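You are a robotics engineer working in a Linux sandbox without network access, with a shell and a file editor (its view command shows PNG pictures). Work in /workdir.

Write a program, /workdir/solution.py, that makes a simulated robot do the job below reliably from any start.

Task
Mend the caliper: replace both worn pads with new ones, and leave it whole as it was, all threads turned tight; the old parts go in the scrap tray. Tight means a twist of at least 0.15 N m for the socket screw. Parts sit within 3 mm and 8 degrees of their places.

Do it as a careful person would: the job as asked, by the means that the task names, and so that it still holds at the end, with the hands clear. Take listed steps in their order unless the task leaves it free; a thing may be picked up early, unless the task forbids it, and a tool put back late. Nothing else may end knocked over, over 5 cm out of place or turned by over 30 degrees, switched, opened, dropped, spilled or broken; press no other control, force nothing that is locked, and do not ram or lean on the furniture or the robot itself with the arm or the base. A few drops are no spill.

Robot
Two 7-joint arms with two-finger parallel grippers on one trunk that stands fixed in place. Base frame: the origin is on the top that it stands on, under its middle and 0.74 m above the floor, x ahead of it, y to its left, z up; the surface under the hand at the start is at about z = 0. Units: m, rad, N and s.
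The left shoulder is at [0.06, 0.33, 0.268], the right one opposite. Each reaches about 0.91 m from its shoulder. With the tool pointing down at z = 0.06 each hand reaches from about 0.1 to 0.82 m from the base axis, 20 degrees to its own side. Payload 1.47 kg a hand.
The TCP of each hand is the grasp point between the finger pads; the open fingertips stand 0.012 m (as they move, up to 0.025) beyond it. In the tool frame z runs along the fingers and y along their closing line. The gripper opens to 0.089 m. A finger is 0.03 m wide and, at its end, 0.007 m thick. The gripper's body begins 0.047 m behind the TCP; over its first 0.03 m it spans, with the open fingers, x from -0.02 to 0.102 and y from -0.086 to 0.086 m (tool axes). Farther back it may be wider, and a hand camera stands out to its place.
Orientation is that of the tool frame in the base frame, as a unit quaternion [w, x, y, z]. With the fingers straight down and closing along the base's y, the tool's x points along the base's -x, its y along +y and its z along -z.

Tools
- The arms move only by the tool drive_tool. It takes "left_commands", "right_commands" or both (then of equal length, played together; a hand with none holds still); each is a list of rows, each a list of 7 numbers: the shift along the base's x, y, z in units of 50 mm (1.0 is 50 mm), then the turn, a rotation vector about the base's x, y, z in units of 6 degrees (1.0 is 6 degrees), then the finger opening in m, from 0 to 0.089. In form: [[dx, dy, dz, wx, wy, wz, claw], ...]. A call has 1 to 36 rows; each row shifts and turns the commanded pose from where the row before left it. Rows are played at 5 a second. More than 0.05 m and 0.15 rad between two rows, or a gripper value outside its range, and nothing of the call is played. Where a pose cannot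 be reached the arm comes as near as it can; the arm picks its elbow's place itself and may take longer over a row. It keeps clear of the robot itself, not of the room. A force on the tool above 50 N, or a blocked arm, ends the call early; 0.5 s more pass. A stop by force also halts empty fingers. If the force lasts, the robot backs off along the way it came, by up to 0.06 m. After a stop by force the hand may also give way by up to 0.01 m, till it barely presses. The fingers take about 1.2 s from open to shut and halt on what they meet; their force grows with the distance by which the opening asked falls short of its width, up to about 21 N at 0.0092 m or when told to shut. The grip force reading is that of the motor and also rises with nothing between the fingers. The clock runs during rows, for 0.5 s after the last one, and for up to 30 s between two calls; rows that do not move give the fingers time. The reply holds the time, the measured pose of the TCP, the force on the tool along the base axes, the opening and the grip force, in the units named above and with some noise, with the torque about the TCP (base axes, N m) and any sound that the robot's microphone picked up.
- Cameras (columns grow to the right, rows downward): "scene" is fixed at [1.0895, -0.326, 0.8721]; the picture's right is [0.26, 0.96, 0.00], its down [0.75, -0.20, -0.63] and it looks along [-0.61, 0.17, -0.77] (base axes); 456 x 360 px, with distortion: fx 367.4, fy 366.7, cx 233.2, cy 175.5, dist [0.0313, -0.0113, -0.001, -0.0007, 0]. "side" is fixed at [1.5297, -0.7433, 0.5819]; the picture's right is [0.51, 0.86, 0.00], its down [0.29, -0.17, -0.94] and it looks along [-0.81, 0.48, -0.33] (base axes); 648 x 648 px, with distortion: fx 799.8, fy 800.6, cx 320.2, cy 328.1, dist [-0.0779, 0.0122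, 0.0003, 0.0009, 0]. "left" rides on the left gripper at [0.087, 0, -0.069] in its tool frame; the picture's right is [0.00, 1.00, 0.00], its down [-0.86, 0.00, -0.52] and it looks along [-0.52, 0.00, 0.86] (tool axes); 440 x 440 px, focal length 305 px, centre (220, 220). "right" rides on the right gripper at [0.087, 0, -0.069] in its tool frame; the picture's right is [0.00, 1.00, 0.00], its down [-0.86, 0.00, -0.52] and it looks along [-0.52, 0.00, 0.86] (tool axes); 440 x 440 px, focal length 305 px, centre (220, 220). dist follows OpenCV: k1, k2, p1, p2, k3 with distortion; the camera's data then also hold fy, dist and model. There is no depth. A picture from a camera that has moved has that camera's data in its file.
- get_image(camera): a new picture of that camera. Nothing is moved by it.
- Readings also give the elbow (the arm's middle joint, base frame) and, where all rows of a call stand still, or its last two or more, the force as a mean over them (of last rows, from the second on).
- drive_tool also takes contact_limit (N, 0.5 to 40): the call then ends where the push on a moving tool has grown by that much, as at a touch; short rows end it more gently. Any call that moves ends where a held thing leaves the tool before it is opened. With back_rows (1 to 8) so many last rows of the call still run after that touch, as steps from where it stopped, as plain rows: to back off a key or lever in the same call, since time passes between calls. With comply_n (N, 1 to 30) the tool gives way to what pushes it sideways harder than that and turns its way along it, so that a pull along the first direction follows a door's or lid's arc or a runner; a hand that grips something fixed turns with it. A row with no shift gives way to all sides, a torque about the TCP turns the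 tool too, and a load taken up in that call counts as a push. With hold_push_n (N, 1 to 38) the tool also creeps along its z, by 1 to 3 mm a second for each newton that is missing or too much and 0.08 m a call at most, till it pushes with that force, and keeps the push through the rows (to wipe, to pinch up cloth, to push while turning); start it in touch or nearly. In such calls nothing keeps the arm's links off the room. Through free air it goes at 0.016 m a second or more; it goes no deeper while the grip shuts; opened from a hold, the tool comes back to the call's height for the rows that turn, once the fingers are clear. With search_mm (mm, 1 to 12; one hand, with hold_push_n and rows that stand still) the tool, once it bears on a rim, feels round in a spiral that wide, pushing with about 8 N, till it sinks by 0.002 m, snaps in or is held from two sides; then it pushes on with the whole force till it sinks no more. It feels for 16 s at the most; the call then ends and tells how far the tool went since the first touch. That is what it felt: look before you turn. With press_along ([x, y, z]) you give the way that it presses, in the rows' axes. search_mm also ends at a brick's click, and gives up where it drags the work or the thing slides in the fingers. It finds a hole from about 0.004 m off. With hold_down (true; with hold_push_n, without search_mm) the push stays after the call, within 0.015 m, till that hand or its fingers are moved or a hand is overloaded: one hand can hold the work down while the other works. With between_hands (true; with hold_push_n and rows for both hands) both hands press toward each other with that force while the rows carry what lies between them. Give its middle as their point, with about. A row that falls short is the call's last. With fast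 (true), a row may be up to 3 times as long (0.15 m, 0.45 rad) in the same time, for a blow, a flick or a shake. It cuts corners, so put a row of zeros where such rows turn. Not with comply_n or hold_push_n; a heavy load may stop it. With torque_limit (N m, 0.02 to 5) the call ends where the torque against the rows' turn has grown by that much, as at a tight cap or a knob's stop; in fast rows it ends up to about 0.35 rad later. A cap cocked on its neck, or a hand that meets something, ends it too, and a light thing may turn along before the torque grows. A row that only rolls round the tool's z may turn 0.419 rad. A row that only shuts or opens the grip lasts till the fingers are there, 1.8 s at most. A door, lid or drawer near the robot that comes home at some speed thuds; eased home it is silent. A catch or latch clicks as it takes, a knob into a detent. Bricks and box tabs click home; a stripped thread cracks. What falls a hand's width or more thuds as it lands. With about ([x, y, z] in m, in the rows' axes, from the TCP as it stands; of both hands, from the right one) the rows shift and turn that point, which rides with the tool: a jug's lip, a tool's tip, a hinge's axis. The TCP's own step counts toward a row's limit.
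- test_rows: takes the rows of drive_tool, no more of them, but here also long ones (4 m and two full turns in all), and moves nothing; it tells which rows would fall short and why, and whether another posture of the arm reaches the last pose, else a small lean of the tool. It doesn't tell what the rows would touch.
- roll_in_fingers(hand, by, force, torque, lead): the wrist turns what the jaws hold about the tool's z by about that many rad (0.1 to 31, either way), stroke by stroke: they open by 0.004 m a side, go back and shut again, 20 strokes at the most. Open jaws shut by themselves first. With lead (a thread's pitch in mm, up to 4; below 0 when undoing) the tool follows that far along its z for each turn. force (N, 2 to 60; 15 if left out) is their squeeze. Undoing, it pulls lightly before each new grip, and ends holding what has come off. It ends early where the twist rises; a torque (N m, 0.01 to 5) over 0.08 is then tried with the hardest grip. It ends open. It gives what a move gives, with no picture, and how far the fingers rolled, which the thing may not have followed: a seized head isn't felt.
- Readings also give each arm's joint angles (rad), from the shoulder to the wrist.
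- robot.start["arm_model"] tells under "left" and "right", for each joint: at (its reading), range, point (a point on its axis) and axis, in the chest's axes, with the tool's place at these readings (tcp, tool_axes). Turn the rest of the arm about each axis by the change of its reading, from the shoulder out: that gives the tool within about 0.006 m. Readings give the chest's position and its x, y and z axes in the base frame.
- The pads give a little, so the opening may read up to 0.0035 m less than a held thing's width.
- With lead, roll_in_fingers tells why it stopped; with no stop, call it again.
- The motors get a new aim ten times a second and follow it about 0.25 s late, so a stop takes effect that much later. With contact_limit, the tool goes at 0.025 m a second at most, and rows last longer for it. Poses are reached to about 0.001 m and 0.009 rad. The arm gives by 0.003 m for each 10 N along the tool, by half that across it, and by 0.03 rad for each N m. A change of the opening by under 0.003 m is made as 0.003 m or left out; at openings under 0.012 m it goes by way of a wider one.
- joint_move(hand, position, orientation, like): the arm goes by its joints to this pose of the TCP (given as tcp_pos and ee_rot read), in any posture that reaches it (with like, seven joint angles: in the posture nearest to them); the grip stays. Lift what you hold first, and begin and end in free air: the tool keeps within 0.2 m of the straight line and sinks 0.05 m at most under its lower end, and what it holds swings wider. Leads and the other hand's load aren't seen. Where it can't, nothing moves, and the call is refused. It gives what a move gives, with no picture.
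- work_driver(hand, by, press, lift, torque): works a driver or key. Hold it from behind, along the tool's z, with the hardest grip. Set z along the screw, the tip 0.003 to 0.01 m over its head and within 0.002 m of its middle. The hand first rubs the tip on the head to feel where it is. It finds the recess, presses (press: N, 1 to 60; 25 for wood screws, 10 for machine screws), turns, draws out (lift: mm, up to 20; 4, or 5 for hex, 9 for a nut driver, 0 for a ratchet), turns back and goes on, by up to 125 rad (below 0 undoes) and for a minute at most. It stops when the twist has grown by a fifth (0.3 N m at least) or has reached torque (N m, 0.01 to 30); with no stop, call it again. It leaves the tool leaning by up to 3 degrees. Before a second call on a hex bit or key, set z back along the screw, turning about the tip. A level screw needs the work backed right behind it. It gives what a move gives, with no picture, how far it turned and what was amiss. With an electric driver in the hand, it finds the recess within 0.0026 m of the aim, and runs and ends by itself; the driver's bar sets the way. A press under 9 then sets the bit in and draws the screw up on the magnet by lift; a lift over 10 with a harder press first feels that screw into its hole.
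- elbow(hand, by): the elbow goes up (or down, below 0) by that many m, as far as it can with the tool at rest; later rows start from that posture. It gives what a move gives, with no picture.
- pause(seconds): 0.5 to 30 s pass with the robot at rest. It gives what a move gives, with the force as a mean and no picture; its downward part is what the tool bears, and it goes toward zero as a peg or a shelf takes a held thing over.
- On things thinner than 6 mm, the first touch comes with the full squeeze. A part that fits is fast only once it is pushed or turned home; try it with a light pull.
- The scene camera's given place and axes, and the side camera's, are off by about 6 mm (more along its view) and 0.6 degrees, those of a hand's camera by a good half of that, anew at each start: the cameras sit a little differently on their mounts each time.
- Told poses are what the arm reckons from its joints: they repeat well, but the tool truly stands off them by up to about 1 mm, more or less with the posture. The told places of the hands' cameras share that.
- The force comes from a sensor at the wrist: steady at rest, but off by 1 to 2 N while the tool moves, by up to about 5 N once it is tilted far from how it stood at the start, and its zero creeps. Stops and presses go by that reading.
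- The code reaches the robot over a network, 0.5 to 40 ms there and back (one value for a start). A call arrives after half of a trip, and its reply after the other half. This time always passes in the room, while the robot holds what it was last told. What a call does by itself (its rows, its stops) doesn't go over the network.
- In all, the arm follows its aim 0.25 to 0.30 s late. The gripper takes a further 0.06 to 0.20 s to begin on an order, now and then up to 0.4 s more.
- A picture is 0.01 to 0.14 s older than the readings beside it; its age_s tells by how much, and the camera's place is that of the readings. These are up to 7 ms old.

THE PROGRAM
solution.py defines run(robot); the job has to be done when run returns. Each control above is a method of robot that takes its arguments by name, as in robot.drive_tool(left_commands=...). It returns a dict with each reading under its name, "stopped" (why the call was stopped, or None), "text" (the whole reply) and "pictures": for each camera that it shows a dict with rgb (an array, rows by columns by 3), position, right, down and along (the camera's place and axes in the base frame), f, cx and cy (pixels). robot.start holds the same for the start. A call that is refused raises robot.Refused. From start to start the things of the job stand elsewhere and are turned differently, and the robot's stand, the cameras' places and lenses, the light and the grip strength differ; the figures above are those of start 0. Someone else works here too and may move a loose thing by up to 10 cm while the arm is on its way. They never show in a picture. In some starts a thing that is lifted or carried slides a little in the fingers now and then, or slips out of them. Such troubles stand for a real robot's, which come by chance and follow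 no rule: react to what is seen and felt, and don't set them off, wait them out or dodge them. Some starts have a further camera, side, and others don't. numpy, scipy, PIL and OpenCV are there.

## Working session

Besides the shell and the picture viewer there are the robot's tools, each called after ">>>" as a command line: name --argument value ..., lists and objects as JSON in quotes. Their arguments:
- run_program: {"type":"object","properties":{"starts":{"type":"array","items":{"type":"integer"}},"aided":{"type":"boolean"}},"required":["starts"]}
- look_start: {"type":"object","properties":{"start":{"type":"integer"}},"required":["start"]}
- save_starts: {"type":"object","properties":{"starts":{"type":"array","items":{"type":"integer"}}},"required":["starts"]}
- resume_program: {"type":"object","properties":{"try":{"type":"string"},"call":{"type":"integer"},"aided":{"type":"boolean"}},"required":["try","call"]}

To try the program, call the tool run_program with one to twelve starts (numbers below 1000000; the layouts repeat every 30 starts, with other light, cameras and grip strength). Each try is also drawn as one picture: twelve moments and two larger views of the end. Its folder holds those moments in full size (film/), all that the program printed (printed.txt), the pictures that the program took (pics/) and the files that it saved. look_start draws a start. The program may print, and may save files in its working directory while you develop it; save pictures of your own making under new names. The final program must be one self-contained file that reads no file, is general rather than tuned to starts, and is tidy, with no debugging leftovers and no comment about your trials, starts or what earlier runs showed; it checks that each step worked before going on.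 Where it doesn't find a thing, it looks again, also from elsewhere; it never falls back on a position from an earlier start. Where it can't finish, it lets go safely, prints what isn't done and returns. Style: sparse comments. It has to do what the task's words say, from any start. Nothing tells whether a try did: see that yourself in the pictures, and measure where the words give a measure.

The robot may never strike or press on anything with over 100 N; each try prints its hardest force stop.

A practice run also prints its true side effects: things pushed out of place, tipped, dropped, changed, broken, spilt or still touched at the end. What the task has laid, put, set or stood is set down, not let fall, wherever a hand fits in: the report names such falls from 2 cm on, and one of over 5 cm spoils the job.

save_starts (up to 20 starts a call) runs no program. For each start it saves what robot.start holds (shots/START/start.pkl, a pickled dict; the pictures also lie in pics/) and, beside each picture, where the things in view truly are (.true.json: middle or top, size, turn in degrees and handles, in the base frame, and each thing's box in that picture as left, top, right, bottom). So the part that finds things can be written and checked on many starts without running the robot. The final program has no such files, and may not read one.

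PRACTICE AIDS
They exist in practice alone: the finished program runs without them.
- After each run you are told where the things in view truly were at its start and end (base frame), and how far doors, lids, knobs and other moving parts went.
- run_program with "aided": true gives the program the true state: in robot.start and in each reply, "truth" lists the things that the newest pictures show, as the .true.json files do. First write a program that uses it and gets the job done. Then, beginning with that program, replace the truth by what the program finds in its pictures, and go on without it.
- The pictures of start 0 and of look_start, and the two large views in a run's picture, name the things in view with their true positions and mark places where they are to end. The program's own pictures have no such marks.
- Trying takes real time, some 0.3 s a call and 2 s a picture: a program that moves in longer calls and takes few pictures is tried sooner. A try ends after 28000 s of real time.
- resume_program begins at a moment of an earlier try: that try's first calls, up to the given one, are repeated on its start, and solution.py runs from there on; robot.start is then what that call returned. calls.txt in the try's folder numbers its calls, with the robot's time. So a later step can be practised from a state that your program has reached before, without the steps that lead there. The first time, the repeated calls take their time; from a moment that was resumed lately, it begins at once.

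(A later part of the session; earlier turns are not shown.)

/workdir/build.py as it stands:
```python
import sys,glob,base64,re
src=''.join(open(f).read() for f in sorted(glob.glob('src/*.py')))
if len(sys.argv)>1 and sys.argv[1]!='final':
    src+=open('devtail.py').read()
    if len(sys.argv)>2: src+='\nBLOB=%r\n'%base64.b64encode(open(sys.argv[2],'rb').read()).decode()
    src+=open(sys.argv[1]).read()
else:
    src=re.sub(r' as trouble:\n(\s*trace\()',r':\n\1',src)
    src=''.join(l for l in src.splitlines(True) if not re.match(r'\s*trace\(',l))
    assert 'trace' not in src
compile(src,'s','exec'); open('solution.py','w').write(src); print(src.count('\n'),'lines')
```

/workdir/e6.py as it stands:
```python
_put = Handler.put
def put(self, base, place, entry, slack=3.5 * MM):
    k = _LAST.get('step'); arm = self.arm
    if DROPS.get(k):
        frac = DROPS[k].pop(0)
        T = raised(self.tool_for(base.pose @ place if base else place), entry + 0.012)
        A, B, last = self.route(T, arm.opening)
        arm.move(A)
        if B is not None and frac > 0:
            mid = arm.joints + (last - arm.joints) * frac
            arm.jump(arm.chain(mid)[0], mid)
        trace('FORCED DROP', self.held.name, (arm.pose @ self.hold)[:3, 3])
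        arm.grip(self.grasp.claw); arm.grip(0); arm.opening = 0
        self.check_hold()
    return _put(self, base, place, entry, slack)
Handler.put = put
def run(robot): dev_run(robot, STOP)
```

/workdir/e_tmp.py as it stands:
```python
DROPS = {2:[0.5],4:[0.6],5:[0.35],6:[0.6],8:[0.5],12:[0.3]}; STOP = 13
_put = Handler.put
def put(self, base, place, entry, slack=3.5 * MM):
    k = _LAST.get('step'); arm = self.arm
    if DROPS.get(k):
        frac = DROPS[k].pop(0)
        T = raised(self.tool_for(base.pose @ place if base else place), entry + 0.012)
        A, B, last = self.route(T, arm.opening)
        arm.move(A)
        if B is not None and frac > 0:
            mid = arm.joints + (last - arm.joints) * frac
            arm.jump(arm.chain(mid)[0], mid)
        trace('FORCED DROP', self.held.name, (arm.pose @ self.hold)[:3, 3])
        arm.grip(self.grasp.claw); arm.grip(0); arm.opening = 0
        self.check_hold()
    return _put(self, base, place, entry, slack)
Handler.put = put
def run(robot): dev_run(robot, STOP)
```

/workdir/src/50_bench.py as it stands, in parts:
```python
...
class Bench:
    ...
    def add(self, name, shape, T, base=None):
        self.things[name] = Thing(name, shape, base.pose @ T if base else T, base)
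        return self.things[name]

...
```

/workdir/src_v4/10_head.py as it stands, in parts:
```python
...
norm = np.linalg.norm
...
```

View /workdir/runs/033_start149/film.png

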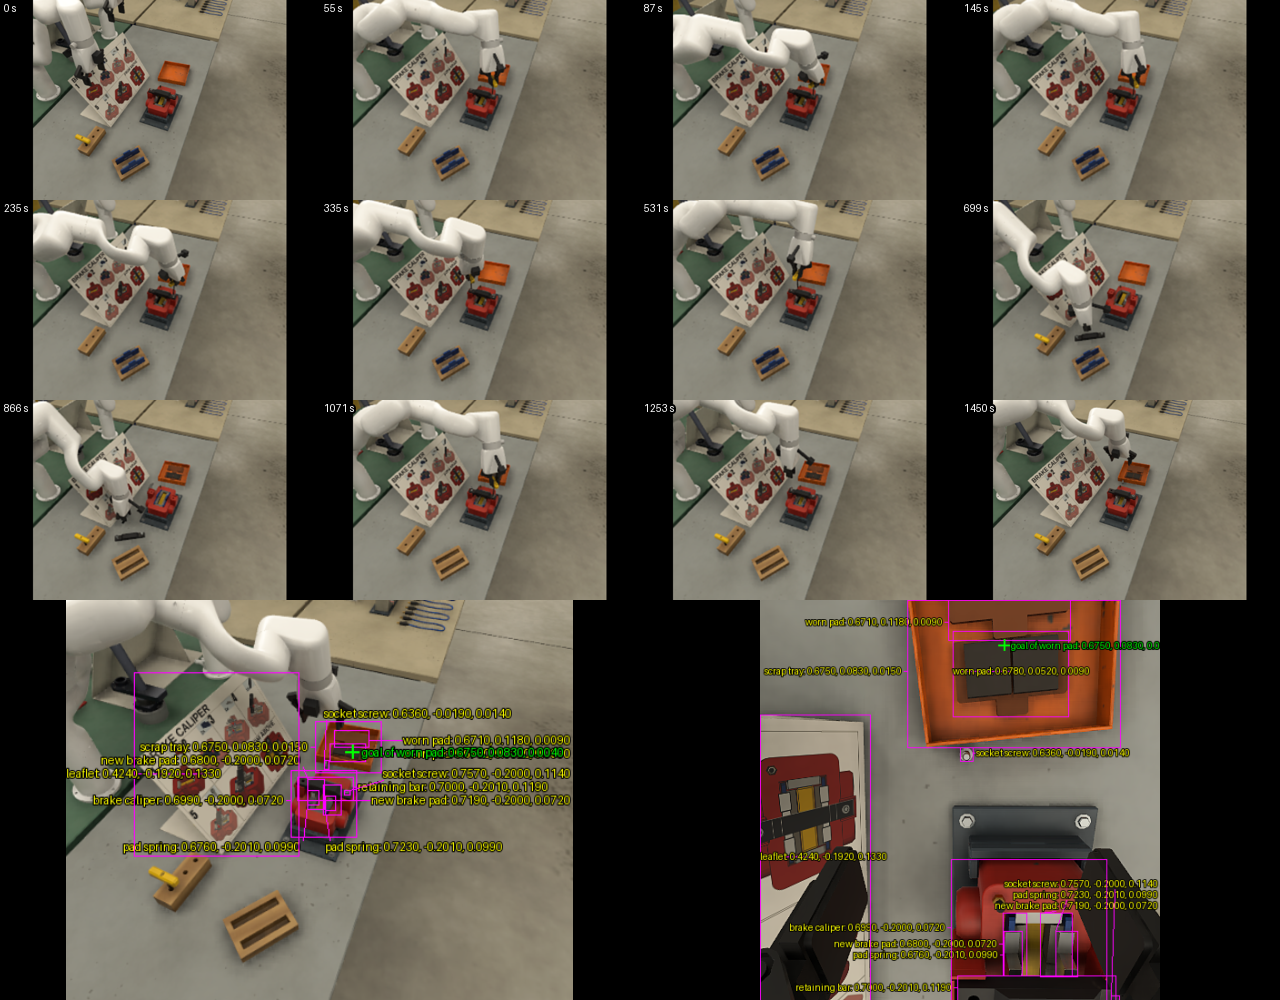

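```bash
cd /workdir && grep -E "^\[(30[0-9]|31[0-9]|45[0-9]|46[0-9]|47[0-9]|48[0-9]) " runs/032_start149/printed.txt | cut -c1-220; sed -n '455,480p' runs/032_start149/calls.txt | cut -c1-160; cat e4.py; cat devtail.py; cat mk.sh
```

```text
[301 672s]   <drive_tool> stopped in row 23 (right hand): TOUCH
[301 672s] lowered key -0.0001 stopped in row 23 (right hand): TOUCHu [-0.1  0.2  0.5] [ 0.3  0.4 -0.1 -3.  -1.8  0.4]
[302 672s]      TRUE hex key [0.466, -0.539, 0.054] 175.0 [0.07, 0.018, 0.095]
[302 672s]      TRUE key holder [0.469, -0.505, 0.018] 85.0 [0.132, 0.05, 0.036]
[302 672s] locate holder 0.8295 [-0.3  0.2  0.1  0.3  1.3 -6.7]
[304 675s] STATE 3
[304 675s] ===== 3 take off the bar
[304 675s] take bar 0.024 [ 0.  0. -1.] [ 0.619  -0.4191  0.    ]
[307 680s]      TRUE hex key [0.465, -0.539, 0.054] 175.0 [0.07, 0.018, 0.095]
[307 680s] inspect bar 0.8854 [ 0.1  0.3  0.5 13.  -0.2 -0.9]
[310 684s] gripped 0.024 [ 0.1  0.5 -0.4 -1.2  3.2 -0. ] [ 0.42 -0.7   0.15]
[314 690s]      TRUE retaining bar [0.619, -0.421, 0.041] 120.0 [0.024, 0.142, 0.02]
[314 690s]      TRUE socket screw [0.671, -0.392, 0.037] -20.0 [0.013, 0.013, 0.028]
[314 690s]      TRUE socket screw [0.568, -0.449, 0.037] -77.0 [0.013, 0.013, 0.028]
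[314 690s] gauge bar 0.8824 [-0.3  0.  -0.1  2.7 -2.6 -2. ] 0.024
[315 690s]   settle [ 0.1164 -0.4719  0.0957]
[317 697s]   <drive_tool> stopped in row 24 (right hand): TOUCH
[317 697s] lowered bar 0.0009 stopped in row 24 (right hand): TOUCHu [ 0.  -0.3 -2.2] [ 0.5 -0.3  0.9 -2.2 -3.8 -2.7]
[319 699s] STATE 4
[319 699s] ===== 4 take off spring 1
[319 699s] take spring 1 0.035 [ 0.  0. -1.] [ 0.559  -0.3393  0.0004]
[450 892s]      TRUE pad spring [0.675, -0.201, 0.134] 90.0 [0.08, 0.013, 0.018]
[450 892s] gauge spring 2 0.8478 [ 0.  -0.  -0.7 -2.2 24.2  1. ] 0.0356
[450 892s] SLID
[452 899s]   <drive_tool> stopped in row 26 (right hand): TOUCH
[452 899s] lowered spring 2 -0.0007 stopped in row 26 (right hand): TOUCHu [ 0.  -0.1  0.8] [ 0.7  0.4 -0.7  2.6 -4.3  3.5]
[455 902s]      TRUE pad spring [0.677, -0.2, 0.099] 90.0 [0.08, 0.013, 0.018]
[455 902s] inspect spring 2 0.8925 [-0.4 -0.2  0.1 -6.  22.7 -7.1]
[455 902s] fitted spring 2 [ 0.3  0.2 -0.5 -3.4 18.4 -3.6]
[455 902s] STATE 12
[455 902s] ===== 12 fit the bar
[455 902s] take bar 0.024 [ 0.  0. -1.] [ 0.6992 -0.1993  0.1087]
[458 905s] locate bar 0.9172 [-0.4 -0.   0.6 -0.2  2.7 -2.5]
[460 906s] locate bar 0.8881 [-0.   0.2 -0.2 -0.2  1.7 -0.6]
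[462 910s] gripped 0.024 [ 0.3  0.  -0.7 -0.2 -1.3 -3.3] [ 0.24 -0.22  0.07]
[466 915s]      TRUE retaining bar [0.7, -0.2, 0.147] 90.0 [0.024, 0.142, 0.02]
[466 915s]      TRUE socket screw [0.759, -0.2, 0.143] -49.0 [0.013, 0.013, 0.028]
[466 915s]      TRUE socket screw [0.642, -0.201, 0.143] -106.0 [0.013, 0.013, 0.028]
[466 915s] gauge bar 0.6941 [-0.1  0.2 -0.2 -1.3  2.3 -2.4] 0.024
[468 919s]   <drive_tool> stopped in row 15 (right hand): TOUCH
[468 919s] lowered bar 0.0041 stopped in row 15 (right hand): TOUCHu [ 0.1 -0.4 -3.2] [ 0.3  0.1  4.1 -4.  -1.4  5. ]
[471 921s]      TRUE new brake pad [0.718, -0.2, 0.072] 90.0 [0.104, 0.016, 0.068]
[471 921s]      TRUE pad spring [0.723, -0.2, 0.099] 90.0 [0.08, 0.013, 0.018]
[471 921s]      TRUE new brake pad [0.68, -0.2, 0.072] -90.0 [0.104, 0.016, 0.068]
[471 921s]      TRUE retaining bar [0.7, -0.2, 0.148] 90.0 [0.024, 0.142, 0.02]
[471 921s]      TRUE socket screw [0.759, -0.201, 0.139] -30.0 [0.013, 0.013, 0.028]
[471 921s]      TRUE socket screw [0.639, -0.194, 0.15] -113.0 [0.013, 0.013, 0.028]
[471 921s]      TRUE brake caliper [0.699, -0.2, 0.072] 90.0 [0.164, 0.152, 0.084]
[471 921s] gauge wide -4 0.5294 0.7108 [-1.  -0.3 -0.5  0.6 83.2 -0.9]
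[471 921s] gauge bar 0.7108 [  1.    0.3  -0.5  -0.1 -83.2  -1.4] 0.024
[471 921s] SLID
[472 922s]   settle [ 0.7683 -0.1411 -1.277 ]
[474 927s]   <drive_tool> stopped in row 18 (right hand): TOUCH
[474 927s] lowered bar 0.0022 stopped in row 18 (right hand): TOUCHu [ 0.7 -0.3 -2.1] [ 0.4 -0.2  2.2  6.   3.2 -5.9]
[477 930s]      TRUE retaining bar [0.701, -0.201, 0.121] 90.0 [0.024, 0.142, 0.02]
[477 930s]      TRUE socket screw [0.758, -0.2, 0.122] -16.0 [0.013, 0.013, 0.028]
[477 930s]      TRUE socket screw [0.641, -0.195, 0.123] -113.0 [0.013, 0.013, 0.028]
[477 930s] inspect bar 0.8854 [ 0.4  0.   0.2 13.7 22.8  2.6]
[477 930s] fitted bar [ 0.8 -0.2  2.4 19.6 26.  -3.4]
[477 930s] STATE 13
[477 930s] ===== 13 tighten screw 1
[477 930s] take key 0.018 [-0.34  0.   -0.94] [ 0.4666 -0.5379  0.0053]
[480 936s]      TRUE retaining bar [0.701, -0.201, 0.119] 90.0 [0.024, 0.142, 0.02]
[480 936s]      TRUE socket screw [0.64, -0.195, 0.123] -113.0 [0.013, 0.013, 0.028]
[480 936s] locate holder 0.8726 [-0.3 -0.1  0.2  1.8 -4.4 -2.5]
[480 936s] inspect key 0.8871 [-0.2  0.  -0.1  0.6 -1.6  4.2]
[482 938s] locate holder 0.8061 [0.4 0.2 0.4 1.2 0.2 0.9]
[482 938s] inspect key 0.8174 [-0.9  0.7  0.9  7.2 10.8 -0.2]
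[485 942s] gripped 0.018 [-0.1  0.3 -0.1 -2.7 -3.5 -0.6] [-0.21 -0.2  -0.4 ]
[489 948s]      TRUE hex key [0.726, -0.201, 0.197] -110.0 [0.07, 0.018, 0.095]
[489 948s] gauge key 0.8923 [-0.9 -0.1 -0.3  1.8  7.7 -1.6] 0.018
455 901.7 s get_image
456 903.7 s joint_move
457 904.9 s drive_tool
458 904.9 s get_image
459 905.9 s drive_tool
460 906.0 s get_image
461 908.4 s drive_tool
462 910.0 s drive_tool
463 911.9 s drive_tool
464 913.1 s drive_tool
465 915.0 s joint_move
466 915.0 s get_image
467 915.9 s drive_tool
468 919.4 s drive_tool
469 920.6 s drive_tool
470 921.4 s drive_tool
471 921.4 s get_image
472 922.3 s drive_tool
473 923.3 s drive_tool
474 927.3 s drive_tool
475 928.7 s drive_tool
476 930.1 s drive_tool
477 930.1 s get_image
478 935.6 s joint_move
479 936.5 s drive_tool
480 936.6 s get_image
def run(robot): dev_run(robot)

# ---- development only
import pickle, base64, traceback, time as _time
np.set_printoptions(precision=4, suppress=True, linewidth=200)
_LAST = {}
def trace(*a):
    out = []
    for x in a:
        if isinstance(x, np.ndarray) and x.shape == (6,): x = np.round(x * 1000, 1)
        if isinstance(x, (float, np.floating)): x = round(float(x), 4)
        if isinstance(x, str) and x.startswith('stopped in row'): x = x[:70].replace('the force on the tool changed by as m', 'TOUCH')
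        out.append(x)
    print('[%d %.0fs]' % (_LAST.get('n', 0), _LAST.get('t', 0)), *out)
class Spy:
    def __init__(s, robot, extra=None):
        s._r = robot; s.Refused = robot.Refused; s.start = dict(extra or {}); s.start.update(robot.start)
        if extra: s.start['pictures'] = extra['pictures']
    def __getattr__(s, k):
        f = getattr(s._r, k)
        def g(**kw):
            r = f(**kw); _LAST['n'] = _LAST.get('n', 0) + 1; _LAST['t'] = r.get('t', _LAST.get('t', 0))
            for t in (r.get('truth') or []) if k == 'get_image' else []:
                if 'centre' in t:
                    key = (t['name'], tuple(t['centre']), t.get('yaw'))
                    if key not in _LAST.setdefault('seen', set()):
                        _LAST['seen'].add(key); _LAST['n'] > 16 and trace('     TRUE', t['name'], t['centre'], t.get('yaw'), t.get('size'))
            ex = [l for l in r['text'].split('\n') if l and not l.startswith(('left_', 'right_', 'chest', 't:', 'stops so far', 'left joints', 'right joints'))]
            if ex and k != 'get_image': trace('  <%s>' % k, ' | '.join(ex)[:330].replace('the force on the tool changed by as much as was asked; the commanded pose now lies on the row\'s line, as far along as the tool got', 'TOUCH'))
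            return r
        return g
SHAPES = {k: v for k, v in globals().items() if isinstance(v, Shape)}
def save_state(job, tag):
    name = lambda s: next(k for k, v in SHAPES.items() if v is s)
    st = dict(n=_LAST['n'], side=job.arm.side, mount=job.arm.mount, home=job.arm.home, claw=job.arm.claw, aim=job.arm.aim,
              things=[(t.name, name(t.shape), t.pose, t.base and t.base.name) for t in job.things.values()],
              seats={t.name: [(b.name, T) for b, T in t.seats] for t in job.things.values()}, lost=[t.name for t in job.things.values() if t.lost], held=job.held and job.held.name, hold=job.hold, grasp=tuple(getattr(job, 'grasp', ()) or ()), tag=tag,
              start={k: (v if k != 'pictures' else dict.fromkeys(v)) for k, v in job.robot.start.items() if k in ('arm_model', 'pictures')})
    pickle.dump(st, open('state_%03d.pkl' % _LAST['n'], 'wb')); trace('STATE', tag)
def load_state(cls, robot, blob):
    st = pickle.loads(base64.b64decode(blob)); _LAST['n'] = st['n']
    job = cls(Spy(robot, st['start'])); job.arm = a = [a for a in job.arms if a.side == st['side']][0]
    a.mount, a.home, a.claw, a.aim = st['mount'], st['home'], st['claw'], st['aim']
    for n, s, T, b in st['things']: job.add(n, SHAPES[s], T)
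    for n, s, T, b in st['things']: job.things[n].base = b and job.things[b]
    job.held, job.hold = st['held'] and job.things[st['held']], st['hold']
    for t in job.things.values():
        t.seats = [(job.things[b], T) for b, T in st['seats'][t.name]] if 'seats' in st else [(t.base, inv(t.base.pose) @ t.pose)] if t.base else []
    for n in st.get('lost', ()): job.things[n].lost = True
    if len(st['grasp']) == 5: job.grasp = Grip(*st['grasp'])
    return job, st['tag']

def dev_run(robot, stop=99):
    if 'BLOB' in globals():
        job, tag = load_state(Job, robot, BLOB); first = 0 if isinstance(tag, str) else tag
    else:
        job = Job(Spy(robot)); job.attempt(job.prepare); first = 0; save_state(job, 0)
        for t in job.things.values(): trace(t.name, t.pose[:3, 3], np.degrees(yaw_of(t.pose)))
    try:
        for k, (name, step) in list(enumerate(job.steps()))[first:stop]:
            trace('=====', k, name); _LAST['step'] = k; job.attempt(step); save_state(job, k + 1)
        job.withdraw(); print('ALL DONE')
    except Exception:
        print(traceback.format_exc()); job.arm.view(); job.fixed_views()
#!/bin/bash
# mk.sh state.pkl 'DROPS' STOP
( echo "DROPS = $2; STOP = ${3:-99}"; cat e6.py ) > e_tmp.py
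if [ "$1" = - ]; then python3 build.py e_tmp.py; else python3 build.py e_tmp.py $1; fi
```

```bash
cd /workdir && cat > solution.py <<'EOF'
import numpy as np
def show(robot, tag):
    r = robot.get_image(camera='right')
    for cam in ('scene','side'):
        try: r2 = robot.get_image(camera=cam); r['truth'] += r2['truth']
        except robot.Refused: pass
    seen=set()
    for t in r['truth']:
        if t['name'] in ('socket screw','retaining bar') and str(t.get('centre')) not in seen:
            seen.add(str(t.get('centre'))); print(tag, {k:v for k,v in t.items() if k!='box'})
def run(robot):
    show(robot, 'stop')
    for k in range(3):
        r = robot.drive_tool(right_commands=[[0,0,0.02,0,0,0,0]]*3)
        print(r['right_wrist_force'], r['right_moment'])
        show(robot, k)
EOF
```

```text
(no output)
```

>>> resume_program --try "032_start149" --call 468 --aided true

```text
start 149: the program ran to its end; ended at 923 s after 15 calls; force stops 0; side effects: cal bar is still touched; picture: runs/034_start149/film.png
truly, at the start (base frame, m): new brake pad middle [0.7, -0.548, 0.04], turned 53.0 degrees; pad spring middle [0.724, -0.2, 0.099], turned 90.0 degrees; new brake pad middle [0.661, -0.519, 0.04], turned 53.0 degrees; pad spring middle [0.676, -0.2, 0.099], turned 90.0 degrees; retaining bar middle [0.7, -0.2, 0.119], turned 90.0 degrees; socket screw middle [0.758, -0.2, 0.114], turned 90.0 degrees; socket screw middle [0.642, -0.2, 0.114], turned 90.0 degrees; worn pad middle [0.722, -0.2, 0.072], turned 90.0 degrees; worn pad middle [0.678, -0.2, 0.072], turned -90.0 degrees; scrap tray top [0.675, 0.083, 0.004], turned 96.0 degrees; leaflet middle [0.424, -0.192, 0.133], turned 86.0 degrees; hex key middle [0.471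, -0.54, 0.054], turned 177.0 degrees; key holder middle [0.472, -0.506, 0.018], turned 87.0 degrees; brake caliper middle [0.7, -0.2, 0.072], turned 90.0 degrees; pad holder middle [0.682, -0.534, 0.013], turned 53.0 degrees
truly, at the end (base frame, m): new brake pad middle [0.719, -0.2, 0.072], turned 90.0 degrees; pad spring middle [0.724, -0.201, 0.099], turned 90.0 degrees; new brake pad middle [0.681, -0.2, 0.072], turned -90.0 degrees; pad spring middle [0.677, -0.2, 0.099], turned 90.0 degrees; retaining bar middle [0.7, -0.2, 0.132], turned 90.0 degrees; socket screw middle [0.758, -0.2, 0.125], turned -30.0 degrees; socket screw middle [0.639, -0.194, 0.132], turned -113.0 degrees; worn pad middle [0.671, 0.118, 0.009], turned -174.0 degrees; worn pad middle [0.678, 0.052, 0.009], turned 6.0 degrees; scrap tray top [0.675, 0.083, 0.004], turned 96.0 degrees; brake caliper middle [0.7, -0.2, 0.072], turned 90.0 degrees; leaflet middle [0.424, -0.192, 0.133], turned 86.0 degrees; scrap tray middle [0.675, 0.083, 0.015], turned 96.0 degrees; pad holder middle [0.681, -0.534, 0.013], turned 53.0 degrees; key holder middle [0.469, -0.505, 0.018], turned 85.0 degrees; hex key middle [0.465, -0.539, 0.054], turned 175.0 degrees
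stop {'name': 'retaining bar', 'centre': [0.7, -0.2, 0.122], 'size': [0.024, 0.142, 0.02], 'yaw': 90.0, 'tilt': 3, 'foot_top_z': [0.109, 0.136]}
stop {'name': 'socket screw', 'centre': [0.758, -0.2, 0.122], 'size': [0.013, 0.013, 0.028], 'yaw': -30.0, 'tilt': 0, 'foot_top_z': [0.108, 0.136]}
stop {'name': 'socket screw', 'centre': [0.639, -0.194, 0.123], 'size': [0.013, 0.013, 0.028], 'yaw': -113.0, 'tilt': 2, 'foot_top_z': [0.108, 0.137]}
[0.3, -0.4, -3.1] [0.09, 0.03, -0.01]
0 {'name': 'retaining bar', 'centre': [0.7, -0.2, 0.126], 'size': [0.024, 0.142, 0.02], 'yaw': 90.0, 'tilt': 3, 'foot_top_z': [0.113, 0.14]}
0 {'name': 'socket screw', 'centre': [0.758, -0.2, 0.122], 'size': [0.013, 0.013, 0.028], 'yaw': -30.0, 'tilt': 0, 'foot_top_z': [0.108, 0.136]}
0 {'name': 'socket screw', 'centre': [0.639, -0.194, 0.127], 'size': [0.013, 0.013, 0.028], 'yaw': -113.0, 'tilt': 2, 'foot_top_z': [0.112, 0.141]}
[0.2, 0.1, -3.8] [-0.02, 0.07, 0.0]
1 {'name': 'retaining bar', 'centre': [0.7, -0.2, 0.129], 'size': [0.024, 0.142, 0.02], 'yaw': 90.0, 'tilt': 3, 'foot_top_z': [0.115, 0.142]}
1 {'name': 'socket screw', 'centre': [0.758, -0.2, 0.122], 'size': [0.013, 0.013, 0.028], 'yaw': -30.0, 'tilt': 0, 'foot_top_z': [0.108, 0.136]}
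1 {'name': 'socket screw', 'centre': [0.639, -0.194, 0.129], 'size': [0.013, 0.013, 0.028], 'yaw': -113.0, 'tilt': 2, 'foot_top_z': [0.115, 0.143]}
[0.2, 0.3, -3.3] [-0.02, 0.03, 0.0]
2 {'name': 'retaining bar', 'centre': [0.699, -0.2, 0.131], 'size': [0.024, 0.142, 0.02], 'yaw': 90.0, 'tilt': 3, 'foot_top_z': [0.118, 0.145]}
2 {'name': 'socket screw', 'centre': [0.758, -0.2, 0.125], 'size': [0.013, 0.013, 0.028], 'yaw': -30.0, 'tilt': 3, 'foot_top_z': [0.11, 0.139]}
2 {'name': 'socket screw', 'centre': [0.639, -0.194, 0.131], 'size': [0.013, 0.013, 0.028], 'yaw': -113.0, 'tilt': 2, 'foot_top_z': [0.117, 0.146]}
2 {'name': 'retaining bar', 'centre': [0.7, -0.2, 0.132], 'size': [0.024, 0.142, 0.02], 'yaw': 90.0, 'tilt': 3, 'foot_top_z': [0.118, 0.145]}
2 {'name': 'socket screw', 'centre': [0.639, -0.194, 0.132], 'size': [0.013, 0.013, 0.028], 'yaw': -113.0, 'tilt': 2, 'foot_top_z': [0.117, 0.146]}
```

```bash
cd /workdir && cat > solution.py <<'EOF'
import numpy as np
def show(robot):
    r = robot.get_image(camera='scene')
    out=[]
    for t in r['truth']:
        if t['name'] in ('socket screw','retaining bar'):
            out.append((t['name'][0], t['centre'], t['tilt']))
    return out
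def run(robot):
    rng=np.random.default_rng(0)
    aim=np.array(robot.start['right_tcp_pos']); top=aim.copy()
    def go(p,step,**o):
        nonlocal aim
        n=int(np.ceil(np.linalg.norm(p-aim)/step)); d=(p-aim)/n/0.05
        r=robot.drive_tool(right_commands=[list(d)+[0,0,0,0]]*n,**o)
        aim=np.array(r['right_tcp_pos']) if r['stopped'] else p
        return r
    for k in range(50):
        off=np.r_[rng.uniform(-1.3e-3,1.3e-3,2),0]*(k>2)
        go(top+off-[0,0,0.004],0.002)
        r=go(top+off-[0,0,0.0155],0.001,contact_limit=5)
        s=show(robot)
        print(k,np.round(off[:2]*1000,1),bool(r['stopped']),r['right_wrist_force'],s)
        if any(n=='s' and abs(c[1]+0.2)>0.004 for n,c,_ in s): print('GLITCH'); break
        go(aim*[1,1,0]+[0,0,top[2]-0.004],0.003)
EOF
```

```text
(no output)
```

>>> resume_program --try "032_start149" --call 467 --aided true

```text
start 149: the program crashed; ended at 925 s after 9 calls; force stops 0; side effects: cal bar is still touched; picture: runs/035_start149/film.png
truly, at the start (base frame, m): new brake pad middle [0.7, -0.548, 0.04], turned 53.0 degrees; pad spring middle [0.724, -0.2, 0.099], turned 90.0 degrees; new brake pad middle [0.661, -0.519, 0.04], turned 53.0 degrees; pad spring middle [0.676, -0.2, 0.099], turned 90.0 degrees; retaining bar middle [0.7, -0.2, 0.119], turned 90.0 degrees; socket screw middle [0.758, -0.2, 0.114], turned 90.0 degrees; socket screw middle [0.642, -0.2, 0.114], turned 90.0 degrees; worn pad middle [0.722, -0.2, 0.072], turned 90.0 degrees; worn pad middle [0.678, -0.2, 0.072], turned -90.0 degrees; scrap tray top [0.675, 0.083, 0.004], turned 96.0 degrees; leaflet middle [0.424, -0.192, 0.133], turned 86.0 degrees; hex key middle [0.471, -0.54, 0.054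], turned 177.0 degrees; key holder middle [0.472, -0.506, 0.018], turned 87.0 degrees; brake caliper middle [0.7, -0.2, 0.072], turned 90.0 degrees; pad holder middle [0.682, -0.534, 0.013], turned 53.0 degrees
truly, at the end (base frame, m): new brake pad middle [0.72, -0.2, 0.072], turned 90.0 degrees; pad spring middle [0.724, -0.201, 0.099], turned 90.0 degrees; new brake pad middle [0.681, -0.2, 0.072], turned -90.0 degrees; pad spring middle [0.677, -0.2, 0.099], turned 90.0 degrees; retaining bar middle [0.699, -0.2, 0.127], turned 90.0 degrees; socket screw middle [0.759, -0.2, 0.122], turned -95.0 degrees; socket screw middle [0.642, -0.2, 0.124], turned -150.0 degrees; worn pad middle [0.671, 0.118, 0.009], turned -174.0 degrees; worn pad middle [0.678, 0.052, 0.009], turned 6.0 degrees; scrap tray top [0.675, 0.083, 0.004], turned 96.0 degrees; brake caliper middle [0.701, -0.2, 0.072], turned 90.0 degrees; leaflet middle [0.424, -0.192, 0.133], turned 86.0 degrees; scrap tray middle [0.675, 0.083, 0.015], turned 96.0 degrees; pad holder middle [0.681, -0.534, 0.013], turned 53.0 degrees; key holder middle [0.469, -0.505, 0.018], turned 85.0 degrees; hex key middle [0.465, -0.539, 0.054], turned 175.0 degrees
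0 [ 0. -0.] True [0.3, -0.3, -3.2] [('r', [0.699, -0.2, 0.127], 1), ('s', [0.759, -0.2, 0.122], 0), ('s', [0.642, -0.2, 0.123], 1)]
1 [-0. -0.] False [0.9, -0.3, -2.8] [('r', [0.7, -0.2, 0.119], 0), ('s', [0.759, -0.2, 0.122], 0), ('s', [0.643, -0.2, 0.122], 0)]
solution.py:14: RuntimeWarning: invalid value encountered in divide
  n=int(np.ceil(np.linalg.norm(p-aim)/step)); d=(p-aim)/n/0.05
Traceback (most recent call last):
  File "solution.py", line 20, in run
    go(top+off-[0,0,0.004],0.002)
    ~~^^^^^^^^^^^^^^^^^^^^^^^^^^^
  File "solution.py", line 15, in go
    r=robot.drive_tool(right_commands=[list(d)+[0,0,0,0]]*n,**o)
Refused: the rows must be a list of 1 to 36 entries
```

```bash
cd /workdir && sed -i 's/n=int(np.ceil(np.linalg.norm(p-aim)\/step));/n=max(1,int(np.ceil(np.linalg.norm(p-aim)\/step)));/' solution.py && grep -n "n=max" solution.py
```

```text
14:        n=max(1,int(np.ceil(np.linalg.norm(p-aim)/step))); d=(p-aim)/n/0.05
```

>>> resume_program --try "032_start149" --call 467 --aided true

```text
start 149: the program ran to its end; ended at 926 s after 7 calls; force stops 0; side effects: cal bar is still touched; picture: runs/036_start149/film.png
truly, at the start (base frame, m): new brake pad middle [0.7, -0.548, 0.04], turned 53.0 degrees; pad spring middle [0.724, -0.2, 0.099], turned 90.0 degrees; new brake pad middle [0.661, -0.519, 0.04], turned 53.0 degrees; pad spring middle [0.676, -0.2, 0.099], turned 90.0 degrees; retaining bar middle [0.7, -0.2, 0.119], turned 90.0 degrees; socket screw middle [0.758, -0.2, 0.114], turned 90.0 degrees; socket screw middle [0.642, -0.2, 0.114], turned 90.0 degrees; worn pad middle [0.722, -0.2, 0.072], turned 90.0 degrees; worn pad middle [0.678, -0.2, 0.072], turned -90.0 degrees; scrap tray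 top [0.675, 0.083, 0.004], turned 96.0 degrees; leaflet middle [0.424, -0.192, 0.133], turned 86.0 degrees; hex key middle [0.471, -0.54, 0.054], turned 177.0 degrees; key holder middle [0.472, -0.506, 0.018], turned 87.0 degrees; brake caliper middle [0.7, -0.2, 0.072], turned 90.0 degrees; pad holder middle [0.682, -0.534, 0.013], turned 53.0 degrees
truly, at the end (base frame, m): new brake pad middle [0.719, -0.2, 0.072], turned 90.0 degrees; pad spring middle [0.724, -0.201, 0.099], turned 90.0 degrees; new brake pad middle [0.681, -0.2, 0.072], turned -90.0 degrees; pad spring middle [0.677, -0.2, 0.099], turned 90.0 degrees; retaining bar middle [0.699, -0.2, 0.121], turned 90.0 degrees; socket screw middle [0.758, -0.2, 0.122], turned -9.0 degrees; socket screw middle [0.728, -0.404, 0.014], turned 137.0 degrees; worn pad middle [0.671, 0.118, 0.009], turned -174.0 degrees; worn pad middle [0.678, 0.052, 0.009], turned 6.0 degrees; scrap tray top [0.675, 0.083, 0.004], turned 96.0 degrees; brake caliper middle [0.7, -0.2, 0.072], turned 90.0 degrees; leaflet middle [0.424, -0.192, 0.133], turned 86.0 degrees; scrap tray middle [0.675, 0.083, 0.015], turned 96.0 degrees; pad holder middle [0.681, -0.534, 0.013], turned 53.0 degrees; key holder middle [0.469, -0.505, 0.018], turned 85.0 degrees; hex key middle [0.465, -0.539, 0.054], turned 175.0 degrees
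0 [ 0. -0.] False [0.0, -0.4, -2.5] [('r', [0.7, -0.2, 0.119], 0), ('s', [0.758, -0.2, 0.122], 0), ('s', [0.642, -0.2, 0.122], 0)]
1 [-0. -0.] True [-0.3, 0.0, -2.1] [('r', [0.699, -0.2, 0.121], 2), ('s', [0.758, -0.2, 0.122], 0), ('s', [0.728, -0.404, 0.014], 180)]
GLITCH
```

```bash
cd /workdir && cat > solution.py <<'EOF'
import numpy as np
def show(robot):
    r = robot.get_image(camera='scene')
    out=[]
    for t in r['truth']:
        if t['name'] in ('socket screw','retaining bar','brake caliper'):
            c=np.round((np.array(t['centre'])-[0.7,-0.2,0])*1000).astype(int)
            out.append('%s%s t%s y%d'%(t['name'][0], c, t.get('tilt'), t['yaw']))
    return ' '.join(out)
def run(robot):
    aim=np.array(robot.start['right_tcp_pos']); top=aim.copy()
    def go(p,step,still=0,**o):
        nonlocal aim
        n=max(1,int(np.ceil(np.linalg.norm(p-aim)/step))); d=(p-aim)/n/0.05
        r=robot.drive_tool(right_commands=[list(d)+[0,0,0,0]]*n+[[0]*7]*still,**o)
        aim=np.array(r['right_tcp_pos']) if r['stopped'] else p
        return r
    for k in range(4):
        for d in np.arange(6,15.1,1.0):
            r=go(top-[0,0,d/1000],0.002,2)
            print(k,d,np.round((np.array(r['right_tcp_pos'])-top)*1000,1),r['right_wrist_force'],r['right_moment'],show(robot))
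        go(top-[0,0,0.004],0.003)
EOF
```

```text
(no output)
```

>>> resume_program --try "032_start149" --call 467 --aided true

```text
start 149: the program ran to its end; ended at 972 s after 84 calls; force stops 0; side effects: cal bar is still touched; picture: runs/037_start149/film.png
truly, at the start (base frame, m): new brake pad middle [0.7, -0.548, 0.04], turned 53.0 degrees; pad spring middle [0.724, -0.2, 0.099], turned 90.0 degrees; new brake pad middle [0.661, -0.519, 0.04], turned 53.0 degrees; pad spring middle [0.676, -0.2, 0.099], turned 90.0 degrees; retaining bar middle [0.7, -0.2, 0.119], turned 90.0 degrees; socket screw middle [0.758, -0.2, 0.114], turned 90.0 degrees; socket screw middle [0.642, -0.2, 0.114], turned 90.0 degrees; worn pad middle [0.722, -0.2, 0.072], turned 90.0 degrees; worn pad middle [0.678, -0.2, 0.072], turned -90.0 degrees; scrap tray top [0.675, 0.083, 0.004], turned 96.0 degrees; leaflet middle [0.424, -0.192, 0.133], turned 86.0 degrees; hex key middle [0.471, -0.54, 0.054], turned 177.0 degrees; key holder middle [0.472, -0.506, 0.018], turned 87.0 degrees; brake caliper middle [0.7, -0.2, 0.072], turned 90.0 degrees; pad holder middle [0.682, -0.534, 0.013], turned 53.0 degrees
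truly, at the end (base frame, m): new brake pad middle [0.719, -0.2, 0.072], turned 90.0 degrees; pad spring middle [0.724, -0.2, 0.099], turned 90.0 degrees; new brake pad middle [0.681, -0.2, 0.072], turned -90.0 degrees; pad spring middle [0.677, -0.2, 0.099], turned 90.0 degrees; retaining bar middle [0.7, -0.2, 0.133], turned 90.0 degrees; socket screw middle [0.759, -0.2, 0.129], turned -26.0 degrees; socket screw middle [0.643, -0.2, 0.129], turned 31.0 degrees; worn pad middle [0.671, 0.118, 0.009], turned -174.0 degrees; worn pad middle [0.678, 0.052, 0.009], turned 6.0 degrees; scrap tray top [0.675, 0.083, 0.004], turned 96.0 degrees; brake caliper middle [0.7, -0.2, 0.072], turned 90.0 degrees; leaflet middle [0.424, -0.192, 0.133], turned 86.0 degrees; scrap tray middle [0.675, 0.083, 0.015], turned 96.0 degrees; pad holder middle [0.681, -0.534, 0.013], turned 53.0 degrees; key holder middle [0.469, -0.505, 0.018], turned 85.0 degrees; hex key middle [0.465, -0.539, 0.054], turned 175.0 degrees
, -0.3, -3.7] [0.06, 0.05, 0.01] r[ -1   0 126] t0 y90 s[ 58   0 122] t0 y-40 s[-58   0 122] t0 y89 b[ 0  0 72] t0 y90
2 10.0 [  0.   -0.3 -10.2] [0.4, -0.2, -3.3] [0.05, 0.05, 0.0] r[ -1   0 125] t0 y90 s[ 58   0 122] t0 y-40 s[-58   0 122] t0 y89 b[ 0  0 72] t0 y90
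2 11.0 [ -0.1  -0.1 -11.5] [0.4, -0.4, -3.0] [0.08, 0.05, 0.01] r[ -1   0 124] t0 y90 s[ 58   0 122] t0 y-40 s[-58   0 122] t0 y89 b[ 0  0 72] t0 y90
2 12.0 [ -0.1  -0.2 -12.5] [0.5, -0.3, -3.2] [0.06, 0.07, 0.0] r[ -1   0 123] t0 y90 s[ 58   0 122] t0 y-40 s[-58   0 122] t0 y89 b[ 0  0 72] t0 y90
2 13.0 [  0.2  -0.2 -13. ] [1.6, -0.3, -2.5] [0.1, 0.06, -0.03] r[  0   0 122] t0 y90 s[ 58   0 122] t0 y-40 s[-58   0 122] t0 y89 b[ 0  0 72] t0 y90
2 14.0 [  0.3  -0.2 -14.5] [1.2, -0.1, -3.1] [0.07, 0.01, -0.03] r[  0   0 121] t0 y90 s[ 58   0 122] t0 y-40 s[-58   0 122] t0 y89 b[ 0  0 72] t0 y90
2 15.0 [  0.4  -0.2 -15.5] [0.7, -0.1, -2.8] [0.07, 0.06, -0.02] r[  0   0 120] t0 y90 s[ 58   0 122] t0 y-40 s[-58   0 122] t0 y89 b[ 0  0 72] t0 y90
3 6.0 [ 0.3 -0.2 -6. ] [0.3, -0.4, -3.2] [0.08, 0.04, 0.0] r[  0   0 130] t0 y90 s[ 59   0 126] t0 y-40 s[-57   0 125] t0 y89 b[ 0  0 72] t0 y90
3 7.0 [ 0.3 -0.2 -7.1] [0.4, -0.4, -3.2] [0.07, 0.06, 0.0] r[  0   0 128] t0 y90 s[ 59   0 124] t0 y-40 s[-57   0 124] t0 y89 b[ 0  0 72] t0 y90
3 8.0 [-0.1 -0.3 -9.4] [0.2, -0.3, -5.4] [0.12, 0.15, -0.01] r[ -1   0 126] t0 y90 s[ 58   0 122] t0 y-26 s[-58   0 122] t0 y31 b[ 0  0 72] t0 y90
3 9.0 [ 0.1 -0.4 -9. ] [-0.4, -0.9, -4.8] [0.13, -0.05, 0.01] r[  0   0 126] t1 y90 s[ 59   0 123] t1 y-26 s[-58   0 122] t0 y31 b[ 0  0 72] t0 y90
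3 10.0 [  0.1  -0.3 -10. ] [0.3, -0.5, -2.9] [0.09, 0.04, 0.0] r[  0   0 125] t0 y90 s[ 59   0 122] t0 y-26 s[-58   0 122] t0 y31 b[ 0  0 72] t0 y90
3 11.0 [  0.1  -0.4 -11.2] [0.0, -0.3, -3.0] [0.06, 0.0, 0.0] r[  0   0 124] t0 y90 s[ 59   0 122] t0 y-26 s[-58   0 122] t0 y31 b[ 0  0 72] t0 y90
3 12.0 [  0.   -0.2 -12.4] [0.2, -0.1, -3.1] [0.03, 0.02, 0.01] r[ -1  -1 123] t0 y90 s[ 59   0 122] t0 y-26 s[-58   0 122] t0 y31 b[ 0  0 72] t0 y90
3 13.0 [  0.1  -0.3 -12.9] [0.5, 0.1, -3.0] [0.02, 0.04, -0.01] r[  0   0 122] t0 y90 s[ 59   0 122] t0 y-26 s[-58   0 122] t0 y31 b[ 0  0 72] t0 y90
3 14.0 [  0.2  -0.1 -14.2] [0.6, 0.2, -2.9] [0.04, 0.02, -0.02] r[  0   0 121] t0 y90 s[ 59   0 122] t0 y-26 s[-58   0 122] t0 y31 b[ 0  0 72] t0 y90
3 15.0 [  0.1  -0.1 -15. ] [0.3, 0.2, -3.1] [0.04, 0.0, -0.01] r[  0   0 120] t0 y90 s[ 59   0 122] t0 y-26 s[-58   0 122] t0 y31 b[ 0  0 72] t0 y90
```

```bash
cd /workdir && head -24 runs/037_start149/printed.txt
```

```text
0 6.0 [ 0.  -0.1 -7.2] [0.2, -0.3, -3.5] [0.06, 0.02, 0.0] r[  0   0 129] t0 y90 s[ 59   0 125] t0 y-49 s[-58  -2 125] t0 y-106 b[ 0  0 72] t0 y90
0 7.0 [-0.2 -0.2 -9. ] [-0.3, -0.8, -4.3] [0.06, 0.06, -0.03] r[ -1  -1 127] t1 y90 s[ 58   0 122] t0 y-42 s[-58   0 123] t1 y-140 b[ 0  0 72] t0 y90
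0 8.0 [-0.2 -0.1 -9. ] [-0.4, -1.0, -5.2] [0.04, 0.14, -0.05] r[ -1   0 127] t1 y90 s[ 58   0 122] t0 y-42 s[-58   0 123] t1 y-140 b[ 0  0 72] t0 y90
0 9.0 [ 0.   0.2 -9.2] [0.3, -0.4, -3.4] [0.07, 0.04, 0.0] r[  0   0 126] t0 y90 s[ 58   0 122] t0 y-42 s[-58   0 123] t0 y-140 b[ 0  0 72] t0 y90
0 10.0 [ -0.1   0.3 -10. ] [0.3, -0.4, -2.7] [0.08, 0.03, 0.0] r[  0   0 125] t0 y90 s[ 58   0 122] t0 y-42 s[-58   0 122] t0 y-139 b[ 0  0 72] t0 y90
0 11.0 [ -0.1   0.1 -11.6] [0.1, -0.1, -3.0] [0.03, 0.0, 0.0] r[  0   0 124] t0 y90 s[ 58   0 122] t0 y-42 s[-58   0 122] t0 y-139 b[ 0  0 72] t0 y90
0 12.0 [ -0.1   0.2 -12.5] [0.6, -0.1, -2.8] [0.03, 0.08, 0.0] r[  0   0 123] t0 y90 s[ 58   0 122] t0 y-42 s[-58   0 122] t0 y-139 b[ 0  0 72] t0 y90
0 13.0 [ -0.2  -0.1 -13.7] [0.3, -0.2, -2.8] [0.04, 0.03, 0.0] r[  0   0 122] t0 y90 s[ 58   0 122] t0 y-42 s[-58   0 122] t0 y-139 b[ 0  0 72] t0 y90
0 14.0 [ -0.2  -0.1 -14.6] [0.2, -0.3, -3.1] [0.06, 0.02, 0.0] r[  0   0 121] t0 y90 s[ 58   0 122] t0 y-42 s[-58   0 122] t0 y-139 b[ 0  0 72] t0 y90
0 15.0 [ -0.2  -0.1 -15.9] [0.3, 0.1, -3.1] [0.0, 0.02, 0.0] r[  0   0 120] t0 y90 s[ 58   0 122] t0 y-42 s[-58   0 122] t0 y-139 b[ 0  0 72] t0 y90
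1 6.0 [-0.1 -0.4 -6.4] [0.0, -0.2, -3.3] [0.05, -0.01, 0.0] r[  0  -1 129] t1 y90 s[ 58   0 125] t1 y-42 s[-58   0 126] t1 y-139 b[ 0  0 72] t0 y90
1 7.0 [-0.2 -0.2 -7.7] [0.2, -0.1, -3.2] [0.03, 0.02, 0.01] r[ -1  -1 128] t1 y90 s[ 58   0 123] t1 y-42 s[-58   0 124] t1 y-139 b[ 0  0 72] t0 y90
1 8.0 [ 0.  -0.4 -8.8] [0.2, -0.2, -3.3] [0.05, 0.02, 0.0] r[ -1  -1 127] t1 y90 s[ 58   0 122] t0 y-42 s[-58   0 124] t1 y93 b[ 0  0 72] t0 y90
1 9.0 [ 0.3 -0.3 -9.8] [0.3, -0.1, -4.8] [0.04, -0.1, -0.01] r[  0   0 126] t0 y90 s[ 58   0 122] t0 y-42 s[-58   0 122] t0 y93 b[ 0  0 72] t0 y90
1 10.0 [ 0.4 -0.3 -9.9] [0.2, 0.0, -3.4] [0.03, -0.03, -0.01] r[  0   0 125] t0 y90 s[ 58   0 122] t0 y-42 s[-58   0 122] t0 y93 b[ 0  0 72] t0 y90
1 11.0 [  0.6   0.  -11.3] [0.5, -0.2, -2.9] [0.04, 0.06, 0.0] r[  0   0 124] t1 y90 s[ 58   0 122] t0 y-42 s[-58   0 122] t0 y93 b[ 0  0 72] t0 y90
1 12.0 [  0.3   0.  -12.4] [0.1, -0.3, -2.9] [0.05, 0.01, 0.0] r[  0   0 123] t1 y90 s[ 58   0 122] t0 y-42 s[-58   0 122] t0 y93 b[ 0  0 72] t0 y90
1 13.0 [  0.4  -0.4 -13.5] [0.3, -0.1, -2.9] [0.03, 0.04, 0.0] r[  0   0 122] t1 y90 s[ 58   0 122] t0 y-42 s[-58   0 122] t0 y93 b[ 0  0 72] t0 y90
1 14.0 [  0.4  -0.3 -14.4] [0.3, -0.3, -3.1] [0.06, 0.05, 0.0] r[  0   0 121] t1 y90 s[ 58   0 122] t0 y-42 s[-58   0 122] t0 y93 b[ 0  0 72] t0 y90
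1 15.0 [  0.4  -0.3 -15.7] [0.2, -0.5, -3.3] [0.09, 0.03, 0.0] r[  0   0 120] t1 y90 s[ 58   0 122] t0 y-42 s[-58   0 122] t0 y93 b[ 0  0 72] t0 y90
2 6.0 [ 0.4  0.1 -6.3] [0.3, -0.1, -3.4] [0.02, 0.03, 0.0] r[  0   0 129] t0 y90 s[ 58   0 125] t0 y-42 s[-57   0 126] t0 y93 b[ 0  0 72] t0 y90
2 7.0 [ 0.3 -0.1 -7.8] [0.3, 0.0, -3.4] [0.01, 0.04, 0.0] r[  0   0 128] t0 y90 s[ 58   0 123] t0 y-42 s[-57   0 124] t0 y93 b[ 0  0 72] t0 y90
2 8.0 [ 0.  -0.3 -9.7] [0.4, -0.6, -5.2] [0.09, 0.04, -0.01] r[ -1   0 126] t0 y90 s[ 58   0 122] t0 y-40 s[-58   0 122] t0 y89 b[ 0  0 72] t0 y90
2 9.0 [ 0.  -0.2 -9.8] [0.4, -0.3, -3.7] [0.06, 0.05, 0.01] r[ -1   0 126] t0 y90 s[ 58   0 122] t0 y-40 s[-58   0 122] t0 y89 b[ 0  0 72] t0 y90
```

```bash
cd /workdir && cat > x1.py <<'EOF'
import numpy as np
def show(robot):
    r = robot.get_image(camera='scene')
    out=[]; bad=False; n=0
    for t in r['truth']:
        if t['name'] in ('socket screw','retaining bar'):
            c=np.round((np.array(t['centre'])-[0.7,-0.2,0])*1000).astype(int)
            out.append('%s%s t%s y%d'%(t['name'][0], c, t.get('tilt'), t['yaw']))
            if t['name'][0]=='s': n+=1; bad |= abs(c[1])>3 or abs(abs(c[0])-58)>3
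    return ' '.join(out), bad or n<2
def run(robot):
    rng=np.random.default_rng(SEED)
    aim=np.array(robot.start['right_tcp_pos']); top=aim.copy()
    def go(p,step,still=0,**o):
        nonlocal aim
        n=max(1,int(np.ceil(np.linalg.norm(p-aim)/step))); d=(p-aim)/n/0.05
        r=robot.drive_tool(right_commands=[list(d)+[0,0,0,0]]*n+[[0]*7]*still,**o)
        aim=np.array(r['right_tcp_pos']) if r['stopped'] else p
        return r
    log=open('log.txt','w')
    for k in range(N):
        off=np.r_[rng.uniform(-OFF,OFF,2),0]
        go(top+off-[0,0,0.002],0.004)
        r=go(top+off-[0,0,0.014],STEP,**OPT)
        s,bad=show(robot)
        print(k,np.round(off[:2]*1000,1),bool(r['stopped']),r['right_wrist_force'],s,file=log)
        if bad: print('GLITCH', k, s); break
        go(aim*[1,1,0]+[0,0,top[2]-0.002],0.012)
    else: print('no glitch')
    log.close()
EOF
(echo "SEED=1;N=40;OFF=0.0007;STEP=0.013;OPT={}"; cat x1.py) > solution.py
```

```text
(no output)
```

>>> resume_program --try "032_start149" --call 467 --aided true

```text
start 149: the program ran to its end; ended at 1024 s after 160 calls; force stops 0; side effects: cal bar is still touched; picture: runs/038_start149/film.png
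truly, at the start (base frame, m): new brake pad middle [0.7, -0.548, 0.04], turned 53.0 degrees; pad spring middle [0.724, -0.2, 0.099], turned 90.0 degrees; new brake pad middle [0.661, -0.519, 0.04], turned 53.0 degrees; pad spring middle [0.676, -0.2, 0.099], turned 90.0 degrees; retaining bar middle [0.7, -0.2, 0.119], turned 90.0 degrees; socket screw middle [0.758, -0.2, 0.114], turned 90.0 degrees; socket screw middle [0.642, -0.2, 0.114], turned 90.0 degrees; worn pad middle [0.722, -0.2, 0.072], turned 90.0 degrees; worn pad middle [0.678, -0.2, 0.072], turned -90.0 degrees; scrap tray top [0.675, 0.083, 0.004], turned 96.0 degrees; leaflet middle [0.424, -0.192, 0.133], turned 86.0 degrees; hex key middle [0.471, -0.54, 0.054], turned 177.0 degrees; key holder middle [0.472, -0.506, 0.018], turned 87.0 degrees; brake caliper middle [0.7, -0.2, 0.072], turned 90.0 degrees; pad holder middle [0.682, -0.534, 0.013], turned 53.0 degrees
truly, at the end (base frame, m): new brake pad middle [0.719, -0.201, 0.072], turned 90.0 degrees; pad spring middle [0.723, -0.201, 0.099], turned 90.0 degrees; new brake pad middle [0.68, -0.2, 0.072], turned -90.0 degrees; pad spring middle [0.676, -0.201, 0.099], turned 90.0 degrees; retaining bar middle [0.7, -0.2, 0.126], turned 90.0 degrees; socket screw middle [0.758, -0.2, 0.122], turned -15.0 degrees; socket screw middle [0.642, -0.2, 0.122], turned -176.0 degrees; worn pad middle [0.671, 0.118, 0.009], turned -174.0 degrees; worn pad middle [0.678, 0.052, 0.009], turned 6.0 degrees; scrap tray top [0.675, 0.083, 0.004], turned 96.0 degrees; brake caliper middle [0.7, -0.2, 0.072], turned 90.0 degrees; leaflet middle [0.424, -0.192, 0.133], turned 86.0 degrees; scrap tray middle [0.675, 0.083, 0.015], turned 96.0 degrees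; pad holder middle [0.681, -0.534, 0.013], turned 53.0 degrees; key holder middle [0.469, -0.505, 0.018], turned 85.0 degrees; hex key middle [0.465, -0.539, 0.054], turned 175.0 degrees
no glitch
```

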